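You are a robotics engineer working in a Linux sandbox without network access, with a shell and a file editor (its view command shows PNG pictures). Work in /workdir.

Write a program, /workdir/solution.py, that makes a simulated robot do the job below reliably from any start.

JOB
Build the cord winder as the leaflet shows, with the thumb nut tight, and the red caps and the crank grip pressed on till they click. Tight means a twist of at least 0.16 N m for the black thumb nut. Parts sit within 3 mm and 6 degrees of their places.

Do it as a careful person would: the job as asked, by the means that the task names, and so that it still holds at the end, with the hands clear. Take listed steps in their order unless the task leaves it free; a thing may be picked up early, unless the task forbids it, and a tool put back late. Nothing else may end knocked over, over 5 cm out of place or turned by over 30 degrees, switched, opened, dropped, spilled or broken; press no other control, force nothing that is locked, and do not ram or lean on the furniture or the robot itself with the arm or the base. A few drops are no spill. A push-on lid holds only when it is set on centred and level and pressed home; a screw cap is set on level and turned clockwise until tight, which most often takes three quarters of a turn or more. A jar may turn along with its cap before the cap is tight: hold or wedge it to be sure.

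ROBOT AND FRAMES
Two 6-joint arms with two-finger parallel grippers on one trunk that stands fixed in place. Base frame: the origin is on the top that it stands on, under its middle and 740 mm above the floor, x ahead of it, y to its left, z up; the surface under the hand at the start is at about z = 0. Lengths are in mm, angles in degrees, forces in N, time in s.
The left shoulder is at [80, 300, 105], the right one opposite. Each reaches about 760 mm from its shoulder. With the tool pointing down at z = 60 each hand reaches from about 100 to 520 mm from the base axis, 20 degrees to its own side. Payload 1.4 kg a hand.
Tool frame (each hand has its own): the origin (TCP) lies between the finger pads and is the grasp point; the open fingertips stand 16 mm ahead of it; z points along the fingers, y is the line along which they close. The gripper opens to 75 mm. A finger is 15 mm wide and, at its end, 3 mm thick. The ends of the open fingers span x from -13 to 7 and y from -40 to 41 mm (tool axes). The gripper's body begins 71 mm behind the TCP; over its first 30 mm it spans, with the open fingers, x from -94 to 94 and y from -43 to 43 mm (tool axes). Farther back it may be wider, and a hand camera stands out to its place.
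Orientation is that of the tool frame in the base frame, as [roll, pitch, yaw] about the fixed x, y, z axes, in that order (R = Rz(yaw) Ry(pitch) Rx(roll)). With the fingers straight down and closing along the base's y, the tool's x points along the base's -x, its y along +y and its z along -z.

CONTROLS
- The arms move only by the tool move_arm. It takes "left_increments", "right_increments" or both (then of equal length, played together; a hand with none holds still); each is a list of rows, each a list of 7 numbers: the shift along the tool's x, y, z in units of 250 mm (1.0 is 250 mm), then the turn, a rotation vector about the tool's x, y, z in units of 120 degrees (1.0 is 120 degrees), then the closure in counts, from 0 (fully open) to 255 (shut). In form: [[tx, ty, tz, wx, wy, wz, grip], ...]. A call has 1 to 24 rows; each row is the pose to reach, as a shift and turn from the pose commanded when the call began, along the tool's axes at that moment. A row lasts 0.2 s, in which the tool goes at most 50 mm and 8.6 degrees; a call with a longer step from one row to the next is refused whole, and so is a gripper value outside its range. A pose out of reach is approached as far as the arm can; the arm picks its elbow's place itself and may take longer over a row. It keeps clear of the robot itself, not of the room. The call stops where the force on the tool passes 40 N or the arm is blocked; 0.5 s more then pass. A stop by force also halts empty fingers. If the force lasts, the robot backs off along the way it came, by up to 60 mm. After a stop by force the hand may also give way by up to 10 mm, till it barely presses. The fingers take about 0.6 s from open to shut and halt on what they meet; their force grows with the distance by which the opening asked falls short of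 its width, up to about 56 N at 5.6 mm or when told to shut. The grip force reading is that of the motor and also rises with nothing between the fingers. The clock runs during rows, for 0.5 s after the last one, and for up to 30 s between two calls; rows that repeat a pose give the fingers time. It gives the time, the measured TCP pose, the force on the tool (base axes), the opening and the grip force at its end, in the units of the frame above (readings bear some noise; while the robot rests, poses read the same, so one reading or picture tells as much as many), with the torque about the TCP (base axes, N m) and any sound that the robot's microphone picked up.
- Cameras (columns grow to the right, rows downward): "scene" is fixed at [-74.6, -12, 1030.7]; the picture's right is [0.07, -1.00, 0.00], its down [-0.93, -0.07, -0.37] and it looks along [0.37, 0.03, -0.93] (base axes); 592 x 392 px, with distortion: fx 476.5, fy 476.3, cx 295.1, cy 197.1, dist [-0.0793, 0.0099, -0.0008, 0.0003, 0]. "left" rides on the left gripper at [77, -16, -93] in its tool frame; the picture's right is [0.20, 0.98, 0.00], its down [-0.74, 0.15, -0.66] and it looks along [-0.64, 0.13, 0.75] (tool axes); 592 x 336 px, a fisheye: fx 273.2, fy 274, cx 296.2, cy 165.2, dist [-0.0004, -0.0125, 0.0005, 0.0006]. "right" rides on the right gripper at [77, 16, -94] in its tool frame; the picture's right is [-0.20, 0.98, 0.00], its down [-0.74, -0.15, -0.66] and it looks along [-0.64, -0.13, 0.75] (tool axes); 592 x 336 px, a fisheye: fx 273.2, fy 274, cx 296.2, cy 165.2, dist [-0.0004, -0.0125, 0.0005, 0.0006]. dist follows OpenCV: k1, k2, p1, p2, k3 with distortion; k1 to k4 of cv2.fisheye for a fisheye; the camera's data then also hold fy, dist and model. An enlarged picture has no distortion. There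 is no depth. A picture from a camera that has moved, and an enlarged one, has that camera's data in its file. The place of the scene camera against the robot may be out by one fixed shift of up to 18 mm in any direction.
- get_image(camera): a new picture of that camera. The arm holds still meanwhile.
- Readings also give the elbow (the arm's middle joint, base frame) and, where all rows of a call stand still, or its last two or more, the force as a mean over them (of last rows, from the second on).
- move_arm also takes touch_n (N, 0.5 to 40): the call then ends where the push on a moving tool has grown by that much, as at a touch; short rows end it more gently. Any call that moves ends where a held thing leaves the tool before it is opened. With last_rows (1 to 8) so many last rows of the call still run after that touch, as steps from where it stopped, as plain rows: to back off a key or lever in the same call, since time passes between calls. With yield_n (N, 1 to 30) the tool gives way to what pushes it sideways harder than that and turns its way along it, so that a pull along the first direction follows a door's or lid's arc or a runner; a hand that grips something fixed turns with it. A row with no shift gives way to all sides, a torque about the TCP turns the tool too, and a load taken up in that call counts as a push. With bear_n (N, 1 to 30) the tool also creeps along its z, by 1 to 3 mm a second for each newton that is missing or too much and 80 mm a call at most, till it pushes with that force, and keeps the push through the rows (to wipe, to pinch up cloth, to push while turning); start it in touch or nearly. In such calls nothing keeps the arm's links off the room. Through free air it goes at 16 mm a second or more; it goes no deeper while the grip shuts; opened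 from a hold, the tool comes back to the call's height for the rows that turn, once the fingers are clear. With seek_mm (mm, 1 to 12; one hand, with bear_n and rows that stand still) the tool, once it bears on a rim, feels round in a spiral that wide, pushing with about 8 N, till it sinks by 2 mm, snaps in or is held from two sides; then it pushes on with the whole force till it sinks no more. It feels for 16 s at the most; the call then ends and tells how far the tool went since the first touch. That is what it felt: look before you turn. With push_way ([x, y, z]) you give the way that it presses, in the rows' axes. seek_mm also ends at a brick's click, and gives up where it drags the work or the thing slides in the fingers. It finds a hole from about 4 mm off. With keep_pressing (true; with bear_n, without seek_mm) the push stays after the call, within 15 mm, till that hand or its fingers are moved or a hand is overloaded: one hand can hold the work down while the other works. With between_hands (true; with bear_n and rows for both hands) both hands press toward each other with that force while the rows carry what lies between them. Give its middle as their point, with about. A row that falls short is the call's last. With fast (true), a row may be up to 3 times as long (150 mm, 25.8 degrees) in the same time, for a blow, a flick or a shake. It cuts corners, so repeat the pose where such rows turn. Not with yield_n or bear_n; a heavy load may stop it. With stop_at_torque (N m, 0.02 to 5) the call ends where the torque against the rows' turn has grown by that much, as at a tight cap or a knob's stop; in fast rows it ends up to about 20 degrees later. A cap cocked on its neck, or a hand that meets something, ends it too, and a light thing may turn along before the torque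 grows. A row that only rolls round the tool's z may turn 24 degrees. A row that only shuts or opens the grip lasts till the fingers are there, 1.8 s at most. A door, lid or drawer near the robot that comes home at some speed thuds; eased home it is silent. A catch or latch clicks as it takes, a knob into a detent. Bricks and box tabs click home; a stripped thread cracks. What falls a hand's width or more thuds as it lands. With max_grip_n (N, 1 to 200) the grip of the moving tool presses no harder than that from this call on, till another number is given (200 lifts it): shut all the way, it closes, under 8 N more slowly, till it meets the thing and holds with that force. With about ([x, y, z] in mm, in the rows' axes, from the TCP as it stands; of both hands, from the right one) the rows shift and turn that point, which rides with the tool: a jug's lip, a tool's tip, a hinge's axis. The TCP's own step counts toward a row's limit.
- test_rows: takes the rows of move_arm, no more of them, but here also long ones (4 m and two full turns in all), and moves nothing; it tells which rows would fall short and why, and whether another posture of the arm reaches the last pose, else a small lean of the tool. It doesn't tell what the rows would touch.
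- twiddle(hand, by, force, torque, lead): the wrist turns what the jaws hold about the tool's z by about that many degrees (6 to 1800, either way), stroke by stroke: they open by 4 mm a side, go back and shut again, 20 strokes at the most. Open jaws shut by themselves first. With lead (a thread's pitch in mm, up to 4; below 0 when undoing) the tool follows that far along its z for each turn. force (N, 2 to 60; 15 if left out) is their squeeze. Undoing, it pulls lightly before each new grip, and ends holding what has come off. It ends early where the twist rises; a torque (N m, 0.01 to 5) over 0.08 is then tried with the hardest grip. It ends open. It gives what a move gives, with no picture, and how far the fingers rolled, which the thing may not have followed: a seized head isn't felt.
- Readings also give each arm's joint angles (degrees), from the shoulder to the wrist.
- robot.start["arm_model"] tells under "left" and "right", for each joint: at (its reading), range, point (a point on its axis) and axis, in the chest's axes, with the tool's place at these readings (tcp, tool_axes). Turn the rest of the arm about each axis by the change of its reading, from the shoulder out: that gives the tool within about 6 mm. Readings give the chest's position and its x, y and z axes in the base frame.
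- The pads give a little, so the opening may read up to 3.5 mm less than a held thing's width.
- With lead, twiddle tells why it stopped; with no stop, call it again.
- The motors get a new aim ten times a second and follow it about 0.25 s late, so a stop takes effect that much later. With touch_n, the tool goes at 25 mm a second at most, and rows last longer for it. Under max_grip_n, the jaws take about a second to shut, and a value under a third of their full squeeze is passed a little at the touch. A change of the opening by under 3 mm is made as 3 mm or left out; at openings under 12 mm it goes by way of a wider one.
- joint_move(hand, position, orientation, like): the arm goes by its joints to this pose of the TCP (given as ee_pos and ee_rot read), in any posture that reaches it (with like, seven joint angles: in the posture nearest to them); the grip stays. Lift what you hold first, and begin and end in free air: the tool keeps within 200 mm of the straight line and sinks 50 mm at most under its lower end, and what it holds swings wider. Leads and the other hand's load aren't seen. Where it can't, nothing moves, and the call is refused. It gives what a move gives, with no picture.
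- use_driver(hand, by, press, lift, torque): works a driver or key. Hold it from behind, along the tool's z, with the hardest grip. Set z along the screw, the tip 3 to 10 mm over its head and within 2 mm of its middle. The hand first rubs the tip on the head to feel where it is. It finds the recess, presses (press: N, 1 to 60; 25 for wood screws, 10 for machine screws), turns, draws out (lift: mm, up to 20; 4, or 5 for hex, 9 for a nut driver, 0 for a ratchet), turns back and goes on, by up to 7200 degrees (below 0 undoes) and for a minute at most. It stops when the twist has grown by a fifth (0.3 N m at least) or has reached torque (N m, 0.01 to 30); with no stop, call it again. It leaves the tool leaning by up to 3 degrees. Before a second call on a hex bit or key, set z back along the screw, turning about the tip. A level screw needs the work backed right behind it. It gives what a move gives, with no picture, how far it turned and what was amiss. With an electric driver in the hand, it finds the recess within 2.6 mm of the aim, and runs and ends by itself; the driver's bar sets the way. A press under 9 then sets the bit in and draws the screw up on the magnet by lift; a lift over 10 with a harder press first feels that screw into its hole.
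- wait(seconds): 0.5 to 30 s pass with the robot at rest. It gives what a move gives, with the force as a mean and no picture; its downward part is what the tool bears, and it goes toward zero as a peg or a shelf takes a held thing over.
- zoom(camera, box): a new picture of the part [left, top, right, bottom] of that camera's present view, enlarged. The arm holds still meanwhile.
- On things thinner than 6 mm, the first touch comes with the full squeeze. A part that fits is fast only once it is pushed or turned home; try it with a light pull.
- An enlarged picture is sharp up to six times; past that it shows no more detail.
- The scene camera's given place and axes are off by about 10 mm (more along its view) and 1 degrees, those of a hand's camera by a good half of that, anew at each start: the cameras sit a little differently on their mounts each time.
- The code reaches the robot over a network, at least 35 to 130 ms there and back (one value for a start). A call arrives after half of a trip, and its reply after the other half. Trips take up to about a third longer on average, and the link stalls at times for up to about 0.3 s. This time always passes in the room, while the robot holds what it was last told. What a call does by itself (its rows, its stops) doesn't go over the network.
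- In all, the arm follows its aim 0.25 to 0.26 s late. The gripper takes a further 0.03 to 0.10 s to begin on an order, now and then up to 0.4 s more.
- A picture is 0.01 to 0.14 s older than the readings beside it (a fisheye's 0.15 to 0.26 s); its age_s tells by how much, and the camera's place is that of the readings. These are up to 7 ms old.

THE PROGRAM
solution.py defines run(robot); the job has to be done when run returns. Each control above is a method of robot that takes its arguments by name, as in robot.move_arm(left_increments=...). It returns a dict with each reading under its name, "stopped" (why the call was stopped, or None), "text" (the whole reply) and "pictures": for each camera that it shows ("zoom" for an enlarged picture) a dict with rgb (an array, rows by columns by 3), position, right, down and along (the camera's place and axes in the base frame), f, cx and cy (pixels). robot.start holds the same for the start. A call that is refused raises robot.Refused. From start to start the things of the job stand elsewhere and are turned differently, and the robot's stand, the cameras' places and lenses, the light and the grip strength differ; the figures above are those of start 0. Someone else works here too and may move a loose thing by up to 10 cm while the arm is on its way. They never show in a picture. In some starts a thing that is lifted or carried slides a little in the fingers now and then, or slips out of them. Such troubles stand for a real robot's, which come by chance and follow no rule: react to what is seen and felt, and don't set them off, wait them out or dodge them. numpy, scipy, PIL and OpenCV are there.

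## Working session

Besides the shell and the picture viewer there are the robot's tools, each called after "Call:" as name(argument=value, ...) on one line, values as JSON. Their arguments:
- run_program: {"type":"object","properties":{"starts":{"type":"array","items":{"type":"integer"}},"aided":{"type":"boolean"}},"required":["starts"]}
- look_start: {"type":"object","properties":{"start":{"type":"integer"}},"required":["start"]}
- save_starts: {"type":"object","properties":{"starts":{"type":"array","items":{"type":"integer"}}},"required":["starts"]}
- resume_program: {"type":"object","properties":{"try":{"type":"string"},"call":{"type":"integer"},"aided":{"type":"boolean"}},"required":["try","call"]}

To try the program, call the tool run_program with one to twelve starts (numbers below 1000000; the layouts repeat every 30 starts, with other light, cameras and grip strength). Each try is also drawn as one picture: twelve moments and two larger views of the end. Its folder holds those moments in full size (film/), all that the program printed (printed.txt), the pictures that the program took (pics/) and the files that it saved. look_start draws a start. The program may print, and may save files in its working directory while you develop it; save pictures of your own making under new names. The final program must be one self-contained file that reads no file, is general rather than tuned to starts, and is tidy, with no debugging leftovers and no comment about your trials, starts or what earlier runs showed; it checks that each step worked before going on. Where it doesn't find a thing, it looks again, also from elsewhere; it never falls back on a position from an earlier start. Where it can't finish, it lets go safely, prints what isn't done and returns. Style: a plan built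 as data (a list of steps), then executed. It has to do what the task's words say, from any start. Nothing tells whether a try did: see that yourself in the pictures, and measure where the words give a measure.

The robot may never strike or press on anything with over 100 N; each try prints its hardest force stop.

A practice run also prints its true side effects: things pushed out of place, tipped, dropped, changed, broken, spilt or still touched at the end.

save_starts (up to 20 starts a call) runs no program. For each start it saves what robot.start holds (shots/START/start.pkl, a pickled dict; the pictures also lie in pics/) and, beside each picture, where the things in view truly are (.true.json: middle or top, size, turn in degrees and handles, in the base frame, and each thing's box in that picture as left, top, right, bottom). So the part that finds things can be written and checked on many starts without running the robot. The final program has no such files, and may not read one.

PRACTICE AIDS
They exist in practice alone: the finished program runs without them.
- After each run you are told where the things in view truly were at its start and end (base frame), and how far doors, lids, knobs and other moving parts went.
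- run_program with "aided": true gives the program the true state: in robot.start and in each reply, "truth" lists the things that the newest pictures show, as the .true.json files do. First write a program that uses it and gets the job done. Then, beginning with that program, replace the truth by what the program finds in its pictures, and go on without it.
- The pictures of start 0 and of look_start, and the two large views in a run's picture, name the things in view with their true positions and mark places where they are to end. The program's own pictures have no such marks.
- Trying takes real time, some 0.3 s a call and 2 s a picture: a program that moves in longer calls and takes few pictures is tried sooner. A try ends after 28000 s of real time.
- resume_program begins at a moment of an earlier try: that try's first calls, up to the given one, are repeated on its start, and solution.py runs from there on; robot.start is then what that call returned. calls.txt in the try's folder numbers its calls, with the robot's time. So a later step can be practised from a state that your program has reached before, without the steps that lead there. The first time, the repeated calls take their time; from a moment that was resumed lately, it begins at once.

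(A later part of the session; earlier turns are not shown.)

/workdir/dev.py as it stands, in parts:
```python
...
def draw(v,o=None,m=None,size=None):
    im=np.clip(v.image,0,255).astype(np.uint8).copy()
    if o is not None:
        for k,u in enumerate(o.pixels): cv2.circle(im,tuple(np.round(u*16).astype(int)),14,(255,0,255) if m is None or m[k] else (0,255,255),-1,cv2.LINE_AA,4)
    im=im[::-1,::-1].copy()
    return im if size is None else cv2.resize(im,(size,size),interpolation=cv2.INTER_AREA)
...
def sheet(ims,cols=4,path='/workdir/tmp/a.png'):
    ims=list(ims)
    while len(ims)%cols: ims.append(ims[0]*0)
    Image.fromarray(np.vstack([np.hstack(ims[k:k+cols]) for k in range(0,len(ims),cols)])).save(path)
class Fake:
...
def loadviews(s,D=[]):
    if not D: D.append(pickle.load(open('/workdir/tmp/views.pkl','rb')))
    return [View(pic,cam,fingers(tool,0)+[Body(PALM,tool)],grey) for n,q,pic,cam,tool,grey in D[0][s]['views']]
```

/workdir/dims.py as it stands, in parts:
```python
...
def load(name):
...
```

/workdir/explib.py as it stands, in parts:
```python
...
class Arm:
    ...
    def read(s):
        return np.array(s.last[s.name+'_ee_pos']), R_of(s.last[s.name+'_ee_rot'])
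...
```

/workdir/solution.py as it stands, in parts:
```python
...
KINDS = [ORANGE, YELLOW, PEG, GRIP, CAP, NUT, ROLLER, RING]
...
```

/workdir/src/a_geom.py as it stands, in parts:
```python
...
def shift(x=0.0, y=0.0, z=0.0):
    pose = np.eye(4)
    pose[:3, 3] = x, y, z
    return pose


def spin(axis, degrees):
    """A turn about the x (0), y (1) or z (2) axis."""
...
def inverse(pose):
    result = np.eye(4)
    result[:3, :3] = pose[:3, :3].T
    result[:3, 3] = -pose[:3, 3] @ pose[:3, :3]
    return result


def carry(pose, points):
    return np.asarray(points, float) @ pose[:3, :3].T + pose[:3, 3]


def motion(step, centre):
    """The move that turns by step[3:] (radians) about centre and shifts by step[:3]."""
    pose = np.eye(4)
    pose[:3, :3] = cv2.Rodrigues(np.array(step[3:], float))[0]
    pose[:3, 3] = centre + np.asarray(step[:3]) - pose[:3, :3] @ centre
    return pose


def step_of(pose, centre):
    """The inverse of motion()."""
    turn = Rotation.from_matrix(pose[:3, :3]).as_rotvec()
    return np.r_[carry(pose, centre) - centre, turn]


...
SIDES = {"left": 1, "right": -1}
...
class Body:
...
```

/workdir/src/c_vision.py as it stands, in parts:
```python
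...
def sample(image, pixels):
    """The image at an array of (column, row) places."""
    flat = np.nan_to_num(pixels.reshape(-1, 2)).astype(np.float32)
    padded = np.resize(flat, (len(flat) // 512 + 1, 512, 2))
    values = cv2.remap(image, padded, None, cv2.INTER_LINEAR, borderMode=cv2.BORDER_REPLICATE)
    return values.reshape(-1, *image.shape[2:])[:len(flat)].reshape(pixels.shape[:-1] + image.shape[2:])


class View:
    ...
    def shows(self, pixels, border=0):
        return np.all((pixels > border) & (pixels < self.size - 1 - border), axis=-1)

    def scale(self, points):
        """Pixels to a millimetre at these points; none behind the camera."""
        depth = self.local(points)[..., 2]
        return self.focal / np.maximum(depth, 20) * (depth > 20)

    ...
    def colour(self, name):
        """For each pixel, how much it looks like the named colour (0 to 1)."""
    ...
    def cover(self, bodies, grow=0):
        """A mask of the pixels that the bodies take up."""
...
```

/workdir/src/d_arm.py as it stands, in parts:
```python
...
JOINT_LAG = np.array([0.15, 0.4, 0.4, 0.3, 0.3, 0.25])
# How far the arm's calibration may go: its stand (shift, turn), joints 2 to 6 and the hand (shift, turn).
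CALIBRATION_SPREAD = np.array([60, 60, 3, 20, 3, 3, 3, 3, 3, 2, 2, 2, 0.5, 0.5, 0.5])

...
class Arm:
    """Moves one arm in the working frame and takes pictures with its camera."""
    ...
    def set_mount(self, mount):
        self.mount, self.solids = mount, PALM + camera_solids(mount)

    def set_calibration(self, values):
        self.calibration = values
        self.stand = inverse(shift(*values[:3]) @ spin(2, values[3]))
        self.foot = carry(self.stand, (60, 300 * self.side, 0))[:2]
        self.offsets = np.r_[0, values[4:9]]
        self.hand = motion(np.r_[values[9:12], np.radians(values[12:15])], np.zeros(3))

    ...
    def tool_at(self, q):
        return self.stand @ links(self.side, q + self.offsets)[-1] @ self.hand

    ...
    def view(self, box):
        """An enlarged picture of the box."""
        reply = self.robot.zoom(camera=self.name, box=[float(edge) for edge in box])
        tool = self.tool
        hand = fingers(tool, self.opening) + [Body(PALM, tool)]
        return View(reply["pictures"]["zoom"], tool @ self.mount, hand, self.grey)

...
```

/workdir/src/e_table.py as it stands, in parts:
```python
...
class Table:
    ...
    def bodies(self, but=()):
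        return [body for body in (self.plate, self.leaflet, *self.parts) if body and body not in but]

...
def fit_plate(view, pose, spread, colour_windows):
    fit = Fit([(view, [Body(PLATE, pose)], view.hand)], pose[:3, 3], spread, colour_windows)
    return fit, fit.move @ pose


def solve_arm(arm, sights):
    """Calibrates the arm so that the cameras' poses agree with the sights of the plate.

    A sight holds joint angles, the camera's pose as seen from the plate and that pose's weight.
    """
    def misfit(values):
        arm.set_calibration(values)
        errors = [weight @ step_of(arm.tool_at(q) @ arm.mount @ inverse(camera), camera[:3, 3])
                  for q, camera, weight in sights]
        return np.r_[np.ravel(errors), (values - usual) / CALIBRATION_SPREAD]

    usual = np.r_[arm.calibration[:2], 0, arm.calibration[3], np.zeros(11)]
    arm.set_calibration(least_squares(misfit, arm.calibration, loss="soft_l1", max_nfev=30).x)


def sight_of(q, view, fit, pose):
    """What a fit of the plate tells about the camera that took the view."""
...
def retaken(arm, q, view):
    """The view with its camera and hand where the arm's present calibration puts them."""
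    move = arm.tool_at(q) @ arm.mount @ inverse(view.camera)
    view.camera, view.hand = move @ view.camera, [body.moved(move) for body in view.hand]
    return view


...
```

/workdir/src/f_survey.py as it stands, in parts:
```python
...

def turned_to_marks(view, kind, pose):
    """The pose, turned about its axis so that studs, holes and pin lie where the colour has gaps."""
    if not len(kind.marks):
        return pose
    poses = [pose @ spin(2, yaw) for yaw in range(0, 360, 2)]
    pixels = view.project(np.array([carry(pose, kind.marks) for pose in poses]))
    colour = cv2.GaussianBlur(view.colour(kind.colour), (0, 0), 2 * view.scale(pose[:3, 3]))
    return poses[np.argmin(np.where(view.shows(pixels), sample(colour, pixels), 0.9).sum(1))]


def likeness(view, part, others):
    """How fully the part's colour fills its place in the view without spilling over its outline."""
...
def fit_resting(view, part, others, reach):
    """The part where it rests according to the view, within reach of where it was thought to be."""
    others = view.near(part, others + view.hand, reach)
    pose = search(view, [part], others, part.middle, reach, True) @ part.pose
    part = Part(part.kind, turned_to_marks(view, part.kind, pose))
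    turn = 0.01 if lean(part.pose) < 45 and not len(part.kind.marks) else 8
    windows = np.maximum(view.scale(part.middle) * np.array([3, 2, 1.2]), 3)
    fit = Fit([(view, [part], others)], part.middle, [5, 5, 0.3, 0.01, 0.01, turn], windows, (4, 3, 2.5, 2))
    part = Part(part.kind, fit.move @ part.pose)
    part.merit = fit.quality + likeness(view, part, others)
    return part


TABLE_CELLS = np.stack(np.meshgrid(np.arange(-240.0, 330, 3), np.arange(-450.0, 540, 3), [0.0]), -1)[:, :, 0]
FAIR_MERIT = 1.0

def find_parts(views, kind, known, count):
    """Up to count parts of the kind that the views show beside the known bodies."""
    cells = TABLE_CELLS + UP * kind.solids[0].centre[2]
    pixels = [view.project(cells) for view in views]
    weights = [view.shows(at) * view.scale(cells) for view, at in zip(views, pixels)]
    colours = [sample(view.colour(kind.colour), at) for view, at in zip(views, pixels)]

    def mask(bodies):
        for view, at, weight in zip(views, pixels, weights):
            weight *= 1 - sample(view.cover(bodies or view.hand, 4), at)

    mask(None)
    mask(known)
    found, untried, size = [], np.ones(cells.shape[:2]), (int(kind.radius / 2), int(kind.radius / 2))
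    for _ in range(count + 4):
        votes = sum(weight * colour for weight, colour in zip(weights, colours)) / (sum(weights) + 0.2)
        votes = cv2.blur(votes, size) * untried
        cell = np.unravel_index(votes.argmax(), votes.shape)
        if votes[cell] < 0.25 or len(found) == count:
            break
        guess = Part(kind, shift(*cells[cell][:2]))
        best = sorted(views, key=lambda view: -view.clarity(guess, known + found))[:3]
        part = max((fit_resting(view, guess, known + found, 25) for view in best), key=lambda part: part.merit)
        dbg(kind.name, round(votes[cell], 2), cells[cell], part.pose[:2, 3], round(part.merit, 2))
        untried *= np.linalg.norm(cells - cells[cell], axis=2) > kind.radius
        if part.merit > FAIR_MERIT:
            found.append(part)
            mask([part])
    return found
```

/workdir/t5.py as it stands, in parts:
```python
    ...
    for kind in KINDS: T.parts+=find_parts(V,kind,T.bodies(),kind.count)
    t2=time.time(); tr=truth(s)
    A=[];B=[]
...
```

```bash
cd /workdir && python3 - <<'E'
p='/workdir/src/d_arm.py'; s=open(p).read()
s=s.replace('''# How far the arm's calibration may go: its stand (shift, turn), joints 2 to 6 and the hand (shift, turn).
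CALIBRATION_SPREAD = np.array([60, 60, 3, 20, 3, 3, 3, 3, 3, 2, 2, 2, 0.5, 0.5, 0.5])''','''# How far the arm's calibration may go: its stand (shift, turn), joints 2 to 6, the hand (shift, turn)
# and the lean of its foot.
CALIBRATION_SPREAD = np.array([60, 60, 5, 20, 1, 1, 3, 3, 3, 1.5, 1.5, 2, 0.3, 0.3, 0.3, 0.4, 1.2])''')
s=s.replace('''        self.stand = inverse(shift(*values[:3]) @ spin(2, values[3]))
        self.foot = carry(self.stand, (60, 300 * self.side, 0))[:2]
''','''        foot = np.array([60, 300 * self.side, 0])
        leaning = motion(np.radians([0, 0, 0, *values[15:], 0]), foot)
        self.stand = inverse(shift(*values[:3]) @ spin(2, values[3])) @ leaning
        self.foot = carry(self.stand, foot)[:2]
''')
open(p,'w').write(s)
p='/workdir/src/e_table.py'; s=open(p).read()
s=s.replace('np.zeros(11)','np.zeros(13)')
open(p,'w').write(s)
E
cat > t2.py <<'E'
exec(open('dev.py').read())
D=pickle.load(open('tmp/views.pkl','rb')); C=pickle.load(open('tmp/ba_cams.pkl','rb'))
for s in range(10):
    V=loadviews(s); new=[]
    for name in SIDES:
        a=Arm(Fake(s),name); cal,m=D[s]['cal'][name]; a.set_mount(m); a.set_calibration(np.r_[cal[:15],0,0])
        idx=[k for k,v in enumerate(D[s]['views']) if v[0]==name]; shots=[(D[s]['views'][k][1],V[k]) for k in idx]
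        for _ in range(3):
            fits=[(q,v,*fit_plate(retaken(a,q,v),np.eye(4),[2,2,2,.4,.4,.4],(9,6))) for q,v in shots[:-4]]
            solve_arm(a,[sight_of(*e) for e in fits if e[2].quality>.5])
        E=np.array([step_of(a.tool_at(q)@m@inverse(C[s][k]),carry(C[s][k]@inverse(m),(0,0,0)))*[1,1,1,57,57,57] for k,(q,v) in zip(idx,shots)])
        print(s,name,np.array([e[2].quality for e in fits]),np.sqrt((E[:-4]**2).mean(0)),np.sqrt((E[-4:]**2).mean(0)),a.calibration[[2,-2,-1]])
        new+=[(name,q,D[s]['views'][k][2],a.tool_at(q)@m,a.tool_at(q),v.grey) for k,(q,v) in zip(idx,shots)]; D[s]['cal'][name]=(a.calibration,m)
    D[s]['views']=new
pickle.dump(D,open('tmp/views.pkl','wb'))
E
python3 t2.py; cat > t4.py <<'E'
exec(open('dev.py').read())
ims=[]
for s in (1,8):
    V=loadviews(s)
    for k in (0,7,10):
        v=V[k]; ims+=[draw(v,size=300),cv2.resize(np.dstack([v.colour('white'),v.colour('grey'),v.colour('black')])[::-1,::-1]*255,(300,300)).astype(np.uint8)]
sheet(ims,6)
E
python3 t4.py
```

```text
0 left [0.76 0.86 0.88 0.85 0.84 0.73 0.83] [0.51 0.6  0.39 0.1  0.09 0.1 ] [0.87 0.86 0.68 0.42 0.36 0.21] [ 1.95  0.3  -1.21]
0 right [0.7  0.81 0.79 0.82 0.76 0.81 0.76] [0.39 0.37 0.56 0.08 0.11 0.12] [1.02 0.27 1.18 0.27 0.2  0.19] [ 0.03 -0.33 -1.05]
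1 left [0.79 0.54 0.85 0.8  0.75 0.76 0.79] [0.77 0.39 0.81 0.12 0.19 0.12] [0.52 0.75 0.6  0.34 0.61 0.14] [-0.42  0.37 -1.74]
1 right [0.72 0.73 0.81 0.71 0.82 0.77 0.82 0.75] [0.36 0.52 0.54 0.08 0.17 0.11] [1.45 1.32 1.46 0.19 0.23 0.13] [ 1.58 -0.23 -0.58]
2 left [0.73 0.84 0.86 0.81 0.79 0.76 0.78] [0.66 0.82 0.41 0.11 0.09 0.14] [0.78 0.27 0.62 0.12 0.14 0.14] [-0.62  0.1  -0.61]
2 right [0.75 0.83 0.75 0.87 0.73 0.81 0.78] [0.36 0.39 0.46 0.04 0.09 0.12] [0.76 0.28 1.04 0.23 0.15 0.13] [ 1.93 -0.18 -0.46]
3 left [0.78 0.78 0.84 0.74 0.73 0.74 0.76] [0.37 0.68 0.74 0.1  0.07 0.14] [0.82 0.62 0.81 0.23 0.18 0.24] [ 0.97  0.17 -1.03]
3 right [0.77 0.77 0.83 0.82 0.78 0.84 0.81] [0.4  0.35 0.49 0.04 0.1  0.07] [0.5  0.39 1.35 0.26 0.21 0.11] [ 0.2  -0.26 -0.89]
4 left [0.77 0.58 0.86 0.83 0.8  0.74 0.77] [0.46 0.61 0.45 0.07 0.14 0.11] [1.07 0.63 0.3  0.07 0.18 0.19] [-0.4   0.22 -0.93]
4 right [0.76 0.86 0.8  0.84 0.8  0.85 0.61] [0.49 0.23 0.43 0.07 0.1  0.06] [0.8  0.45 1.27 0.22 0.19 0.16] [-0.93 -0.25 -1.18]
5 left [0.87 0.82 0.89 0.8  0.79 0.82 0.79] [0.53 0.61 0.42 0.07 0.07 0.09] [0.54 0.79 0.51 0.34 0.09 0.26] [ 0.5   0.17 -0.47]
5 right [0.81 0.73 0.8  0.75 0.79 0.83 0.63] [1.83 0.48 0.52 0.28 0.16 0.08] [2.19 0.79 0.49 0.13 0.29 0.09] [-5.44 -0.17 -0.27]
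6 left [0.73 0.76 0.84 0.78 0.75 0.73 0.76] [0.69 0.64 0.59 0.09 0.1  0.11] [0.81 0.27 0.79 0.19 0.13 0.2 ] [-0.46  0.12 -0.89]
6 right [0.78 0.81 0.8  0.88 0.78 0.84 0.81] [0.37 0.28 0.47 0.07 0.07 0.12] [0.99 0.31 1.14 0.4  0.16 0.15] [ 1.17 -0.38 -0.47]
7 left [0.73 0.58 0.89 0.83 0.79 0.74 0.82] [0.41 0.55 0.37 0.07 0.12 0.07] [0.99 0.35 0.14 0.26 0.17 0.18] [-0.01  0.15 -1.04]
7 right [0.78 0.79 0.74 0.82 0.75 0.81 0.77] [0.39 0.3  0.34 0.06 0.11 0.08] [0.9  0.17 1.19 0.25 0.35 0.15] [ 0.22 -0.24 -0.71]
8 left [0.71 0.82 0.88 0.79 0.77 0.71 0.74] [0.54 0.73 1.06 0.15 0.17 0.14] [0.87 0.34 0.77 0.22 0.23 0.28] [-1.61  0.13 -1.  ]
8 right [0.67 0.8  0.69 0.76 0.71 0.77 0.73] [0.24 0.37 0.39 0.13 0.16 0.09] [1.07 0.28 1.36 0.17 0.39 0.2 ] [-1.03 -0.46 -0.99]
9 left [0.75 0.81 0.87 0.85 0.75 0.73 0.77] [0.86 0.73 1.49 0.23 0.1  0.16] [0.57 0.78 1.16 0.34 0.27 0.25] [-0.5   0.22 -0.67]
9 right [0.76 0.82 0.79 0.82 0.78 0.84 0.8 ] [0.39 0.5  0.17 0.13 0.15 0.09] [0.78 0.5  1.07 0.11 0.26 0.13] [-0.18 -0.21 -0.62]
```

View /workdir/tmp/a.png

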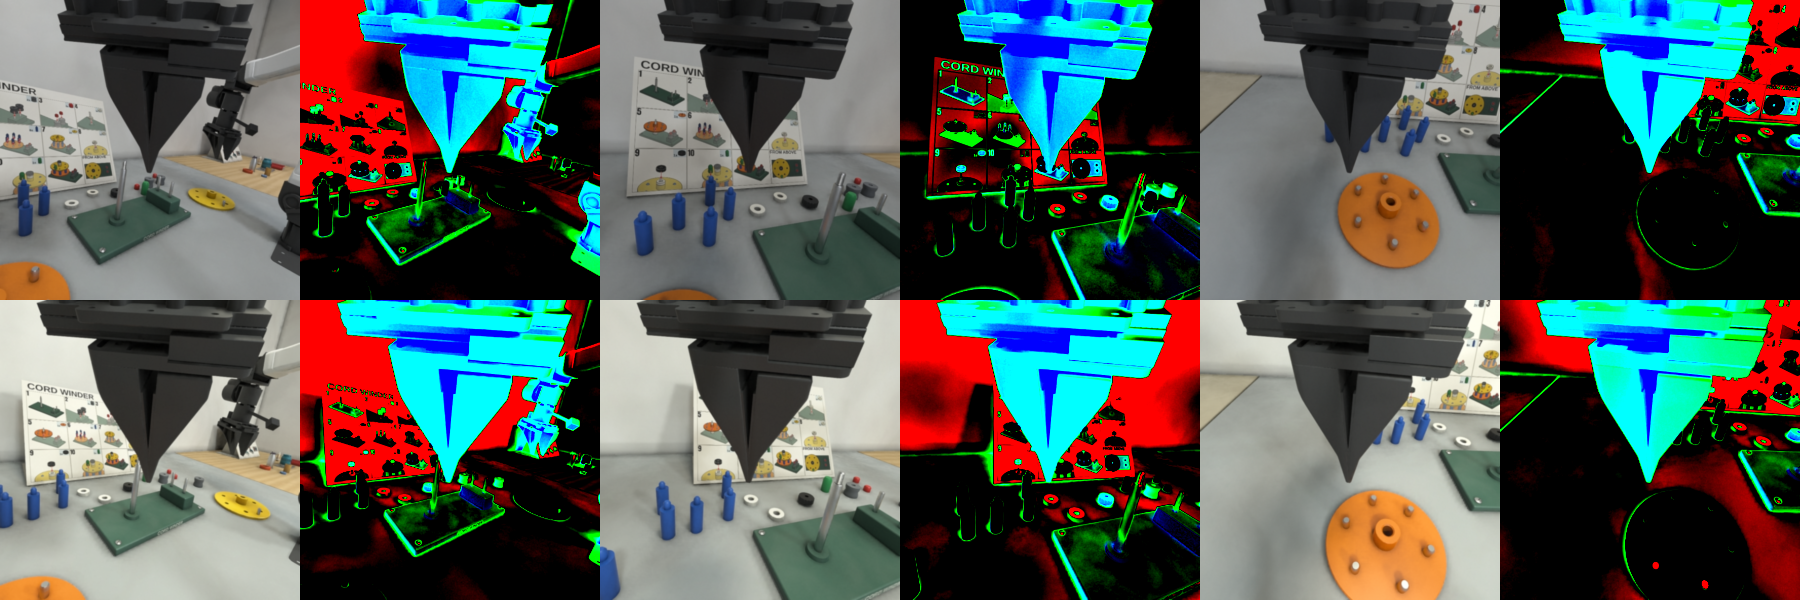

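```bash
cd /workdir && python3 - <<'E'
p='/workdir/src/f_survey.py'; s=open(p).read()
s=s.replace('''    colour = cv2.GaussianBlur(view.colour(kind.colour), (0, 0), 2 * view.scale(pose[:3, 3]))
    return poses[np.argmin(np.where(view.shows(pixels), sample(colour, pixels), 0.9).sum(1))]''','''    colour = cv2.GaussianBlur(view.colour(kind.colour), (0, 0), 2 * view.scale(pose[:3, 3]))
    seen = view.shows(pixels) & (sample(view.cover(others, 6), pixels) == 0)
    return poses[np.argmin(np.where(seen, sample(colour, pixels), 0.8).sum(1))]''')
s=s.replace('def turned_to_marks(view, kind, pose):','def turned_to_marks(view, kind, pose, others):').replace('turned_to_marks(view, part.kind, pose))','turned_to_marks(view, part.kind, pose, others))')
s=s.replace('''    found, untried, size = [], np.ones(cells.shape[:2]), (int(kind.radius / 2), int(kind.radius / 2))''','''    found, untried, size = [], np.ones(cells.shape[:2]), int(kind.radius / 2)''')
s=s.replace('''        votes = cv2.blur(votes, size) * untried''','''        votes = (cv2.blur(votes, (size, size)) - cv2.blur(votes, (3 * size, 3 * size))) * untried''')
s=s.replace('votes[cell] < 0.25','votes[cell] < 0.15').replace('FAIR_MERIT = 1.0','FAIR_MERIT = 0.9')
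open(p,'w').write(s)
s=open('/workdir/t5.py').read()
s=s.replace("    t2=time.time();","    L=[]; _d=dbg; dbg=lambda *a:L.append((a[0],a[-1]));[find_parts(V,k,T.bodies(),1) for k in KINDS]; dbg=_d; print('   false',sorted(L,key=lambda a:-a[1])[:3])\n    t2=time.time();")
open('/workdir/t5.py','w').write(s)
E
python3 t5.py
```

```text
   false [('grey roller', np.float64(0.74)), ('grey roller', np.float64(0.72)), ('grey roller', np.float64(0.67))]
0 16 16 t 1.6 7.5 [238.  20.] [332.44 -59.88  -0.14  -0.57] err 2.2 1.1 merit [1.04 1.25 1.45] yaw [(-5, -5.0), (-2, -2.0)]
   false [('black thumb nut', np.float64(0.73)), ('black thumb nut', np.float64(0.67)), ('grey roller', np.float64(0.65))]
1 15 15 t 1.6 8.1 [208. 127.] [332.02 -59.56   0.12  -0.05] err 5.0 1.5 merit [1.17 1.47 1.51] yaw [(89, -31.0), (-28, -28.0)]
   false [('white ring', np.float64(0.76)), ('grey roller', np.float64(0.71)), ('grey roller', np.float64(0.57))]
2 16 16 t 1.5 8.1 [232.  73.] [332.48 -60.05   0.04  -0.47] err 3.1 1.3 merit [1.11 1.29 1.32] yaw [(87, -34.0), (-27, -27.0)]
   false [('grey roller', np.float64(0.75)), ('white ring', np.float64(0.75)), ('grey roller', np.float64(0.7))]
3 16 16 t 1.5 8.0 [218. 113.] [332.62 -59.62  -0.03  -0.36] err 3.3 1.4 merit [1.09 1.15 1.38] yaw [(79, 19.0), (-14, -14.0)]
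   false [('grey roller', np.float64(0.58)), ('white ring', np.float64(0.58)), ('grey roller', np.float64(0.5))]
4 16 16 t 1.6 7.8 [256. 124.] [331.82 -60.     0.14  -0.5 ] err 3.5 1.6 merit [1.22 1.25 1.43] yaw [(53, -7.0), (-18, -18.0)]
   false [('white ring', np.float64(0.7)), ('grey roller', np.float64(0.48)), ('white ring', np.float64(0.47))]
5 16 16 t 1.7 7.8 [248.   4.] [331.78 -60.21  -0.02  -0.14] err 4.6 1.4 merit [1.22 1.27 1.38] yaw [(-87, -28.0), (-25, -25.0)]
   false [('grey roller', np.float64(0.84)), ('grey roller', np.float64(0.72)), ('grey roller', np.float64(0.72))]
6 16 16 t 1.5 7.8 [224. 121.] [333.   -59.79   0.11  -0.4 ] err 3.3 1.4 merit [1.13 1.16 1.52] yaw [(18, 18.0), (-171, 8.0)]
   false [('grey roller', np.float64(0.53)), ('grey roller', np.float64(0.5)), ('grey roller', np.float64(0.49))]
7 16 16 t 1.6 7.6 [ 236. -103.] [331.93 -60.01   0.02  -0.52] err 3.3 1.4 merit [1.19 1.25 1.53] yaw [(-149, -29.0), (33, 33.0)]
   false [('white ring', np.float64(0.81)), ('white ring', np.float64(0.81)), ('grey roller', np.float64(0.8))]
8 16 16 t 1.6 7.7 [236.  -1.] [332.13 -60.22  -0.11  -0.34] err 4.9 1.5 merit [1.18 1.34 1.45] yaw [(42, -18.0), (-24, -24.0)]
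   false [('grey roller', np.float64(0.83)), ('grey roller', np.float64(0.66)), ('grey roller', np.float64(0.6))]
9 16 16 t 1.5 7.7 [248. -28.] [333.1  -60.33  -0.12  -0.53] err 3.1 1.6 merit [1.18 1.19 1.37] yaw [(6, 7.0), (-6, -6.0)]
```

```bash
cd /workdir && python3 - <<'E'
p='/workdir/src/f_survey.py'; s=open(p).read()
s=s.replace('''    colour = cv2.GaussianBlur(view.colour(kind.colour), (0, 0), 2 * view.scale(pose[:3, 3]))
    seen = view.shows(pixels) & (sample(view.cover(others, 6), pixels) == 0)
    return poses[np.argmin(np.where(seen, sample(colour, pixels), 0.8).sum(1))]''','''    face = view.cover([Body(kind.solids[:1], pose @ np.diag([0.95, 0.95, 1, 1]))]) > view.cover(others, 6)
    gaps = cv2.GaussianBlur(np.where(face, 1 - view.colour(kind.colour), 0.1), (0, 0), 2 * view.scale(pose[:3, 3]))
    return poses[np.argmax((sample(gaps, pixels) * view.shows(pixels)).sum(1))]''')
s=s.replace('''    part.merit = fit.quality + likeness(view, part, others)''','''    part.merit = fit.quality + likeness(view, part, others); part.info = np.array([fit.quality, part.merit - fit.quality, view.scale(part.middle)])''')
s=s.replace("round(part.merit, 2))","part.info, round(part.merit, 2))")
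open(p,'w').write(s)
s=open('/workdir/t5.py').read()
s=s.replace("L.append((a[0],a[-1]))","L.append((a[0][:5],a[-1],a[-2]))").replace("sorted(L,key=lambda a:-a[1])[:3])","[(a[0],a[2]) for a in sorted(L,key=lambda a:-a[1])[:3]],'true',[(p.kind.name[:5],p.info) for p in sorted(T.parts,key=lambda p:p.merit)[:2]])")
open('/workdir/t5.py','w').write(s)
E
python3 t5.py | sed 's/array//g'
```

```text
   false [('grey ', ([0.25, 0.49, 0.64])), ('grey ', ([0.38, 0.34, 0.85])), ('grey ', ([0.33, 0.34, 0.85]))] true [('white', ([0.62, 0.41, 1.37])), ('white', ([0.69, 0.56, 1.53]))]
0 16 16 t 1.9 7.5 [238.  20.] [332.47 -59.87  -0.13  -0.57] err 2.2 1.1 merit [1.04 1.25 1.45] yaw [(55, -5.0), (-1, -2.0)]
   false [('black', ([0.46, 0.27, 0.61])), ('black', ([0.45, 0.22, 0.91])), ('grey ', ([0.15, 0.5 , 0.67]))] true [('white', ([0.67, 0.51, 1.4 ])), ('red c', ([0.78, 0.69, 1.09]))]
1 15 15 t 1.7 8.4 [208. 127.] [332.02 -59.56   0.12  -0.05] err 5.0 1.5 merit [1.17 1.47 1.51] yaw [(89, -31.0), (-28, -28.0)]
   false [('white', ([ 0.77, -0.01,  2.39])), ('grey ', ([0.32, 0.39, 0.7 ])), ('grey ', ([0.38, 0.19, 0.8 ]))] true [('white', ([0.66, 0.45, 1.24])), ('white', ([0.68, 0.61, 1.71]))]
2 16 16 t 1.7 8.0 [232.  73.] [332.4  -59.95   0.02  -0.43] err 3.0 1.3 merit [1.11 1.29 1.32] yaw [(26, -34.0), (-27, -27.0)]
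   false [('grey ', ([0.46, 0.29, 0.64])), ('white', ([0.75, 0.  , 2.01])), ('grey ', ([0.29, 0.41, 1.1 ]))] true [('white', ([0.56, 0.53, 1.34])), ('white', ([0.59, 0.55, 1.49]))]
3 16 16 t 1.6 7.7 [218. 113.] [332.62 -59.62  -0.03  -0.36] err 3.3 1.4 merit [1.09 1.15 1.38] yaw [(18, 19.0), (-14, -14.0)]
   false [('grey ', ([0.58, 0.  , 0.81])), ('white', ([0.58, 0.  , 1.15])), ('grey ', ([0.39, 0.11, 0.64]))] true [('white', ([0.69, 0.53, 1.45])), ('white', ([0.64, 0.62, 1.81]))]
4 16 16 t 1.5 7.6 [256. 124.] [331.82 -60.01   0.15  -0.5 ] err 3.5 1.6 merit [1.22 1.25 1.43] yaw [(-127, -7.0), (-18, -18.0)]
   false [('white', ([ 0.71, -0.  ,  2.39])), ('grey ', ([0.36, 0.12, 0.67])), ('white', ([ 0.5 , -0.03,  1.2 ]))] true [('white', ([0.67, 0.55, 1.57])), ('white', ([0.67, 0.59, 1.7 ]))]
5 16 16 t 1.5 7.7 [248.   4.] [331.79 -60.22  -0.02  -0.15] err 4.6 1.4 merit [1.22 1.27 1.38] yaw [(33, -28.0), (-25, -25.0)]
   false [('grey ', ([0.38, 0.47, 0.87])), ('grey ', ([0.19, 0.54, 0.85])), ('grey ', ([0.19, 0.54, 0.85]))] true [('white', ([0.66, 0.47, 1.38])), ('white', ([0.69, 0.47, 1.25]))]
6 16 16 t 1.5 7.6 [224. 121.] [332.99 -59.79   0.11  -0.4 ] err 3.3 1.4 merit [1.13 1.16 1.52] yaw [(18, 18.0), (8, 8.0)]
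   false [('grey ', ([0.32, 0.2 , 0.77])), ('grey ', ([0.24, 0.27, 0.89])), ('grey ', ([0.32, 0.17, 0.74]))] true [('white', ([0.57, 0.61, 1.8 ])), ('white', ([0.78, 0.48, 1.15]))]
7 16 16 t 1.5 7.4 [ 236. -103.] [331.89 -59.89  -0.01  -0.49] err 3.2 1.4 merit [1.19 1.25 1.53] yaw [(31, -29.0), (33, 33.0)]
   false [('white', ([0.78, 0.03, 2.34])), ('white', ([0.78, 0.03, 2.34])), ('grey ', ([0.38, 0.42, 0.63]))] true [('white', ([0.59, 0.59, 1.68])), ('white', ([0.75, 0.6 , 1.69]))]
8 16 16 t 1.7 7.8 [236.  -1.] [332.13 -60.22  -0.11  -0.34] err 4.9 1.5 merit [1.18 1.34 1.45] yaw [(42, -18.0), (-24, -24.0)]
   false [('grey ', ([0.46, 0.37, 0.64])), ('grey ', ([0.33, 0.32, 0.64])), ('grey ', ([0.25, 0.35, 0.91]))] true [('white', ([0.6 , 0.58, 1.24])), ('white', ([0.71, 0.48, 1.44]))]
9 16 16 t 1.8 8.2 [248. -28.] [333.1  -60.33  -0.12  -0.53] err 3.1 1.6 merit [1.18 1.19 1.37] yaw [(6, 7.0), (-6, -6.0)]
```

```bash
cd /workdir && sed -i 's/part.merit = fit.quality + likeness(view, part, others); part.info = np.array(\[fit.quality, part.merit - fit.quality,/part.merit = fit.quality * likeness(view, part, others); part.info = np.array([fit.quality, part.merit \/ (fit.quality+1e-9),/; s/FAIR_MERIT = 0.9/FAIR_MERIT = 0.22/' src/f_survey.py && python3 t5.py 1 | grep -i 'white'| cut -c1-150
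```

```text
white ring 0.46 [-204.  420.    5.] [-198.24  430.65] [0.16 0.4  0.76] 0.06
white ring 0.44 [162.  27.   5.] [153.13  27.99] [0.67 0.51 1.4 ] 0.34
white ring 0.39 [-201.  435.    5.] [-190.5  432.6] [0.16 0.33 0.75] 0.05
white ring 0.36 [-189.   87.    5.] [-196.15   90.78] [0.   0.   1.42] 0.0
white ring 0.36 [-189.  423.    5.] [-191.    430.18] [0.12 0.31 0.75] 0.04
white ring 0.33 [-198.  450.    5.] [-191.36  430.8 ] [0.14 0.32 0.75] 0.04
   false [('black', array([0.46, 0.27, 0.61])), ('black', array([0.33, 0.31, 0.6 ])), ('black', array([0.45, 0.22, 0.91]))] true [('white', array([0.6
```

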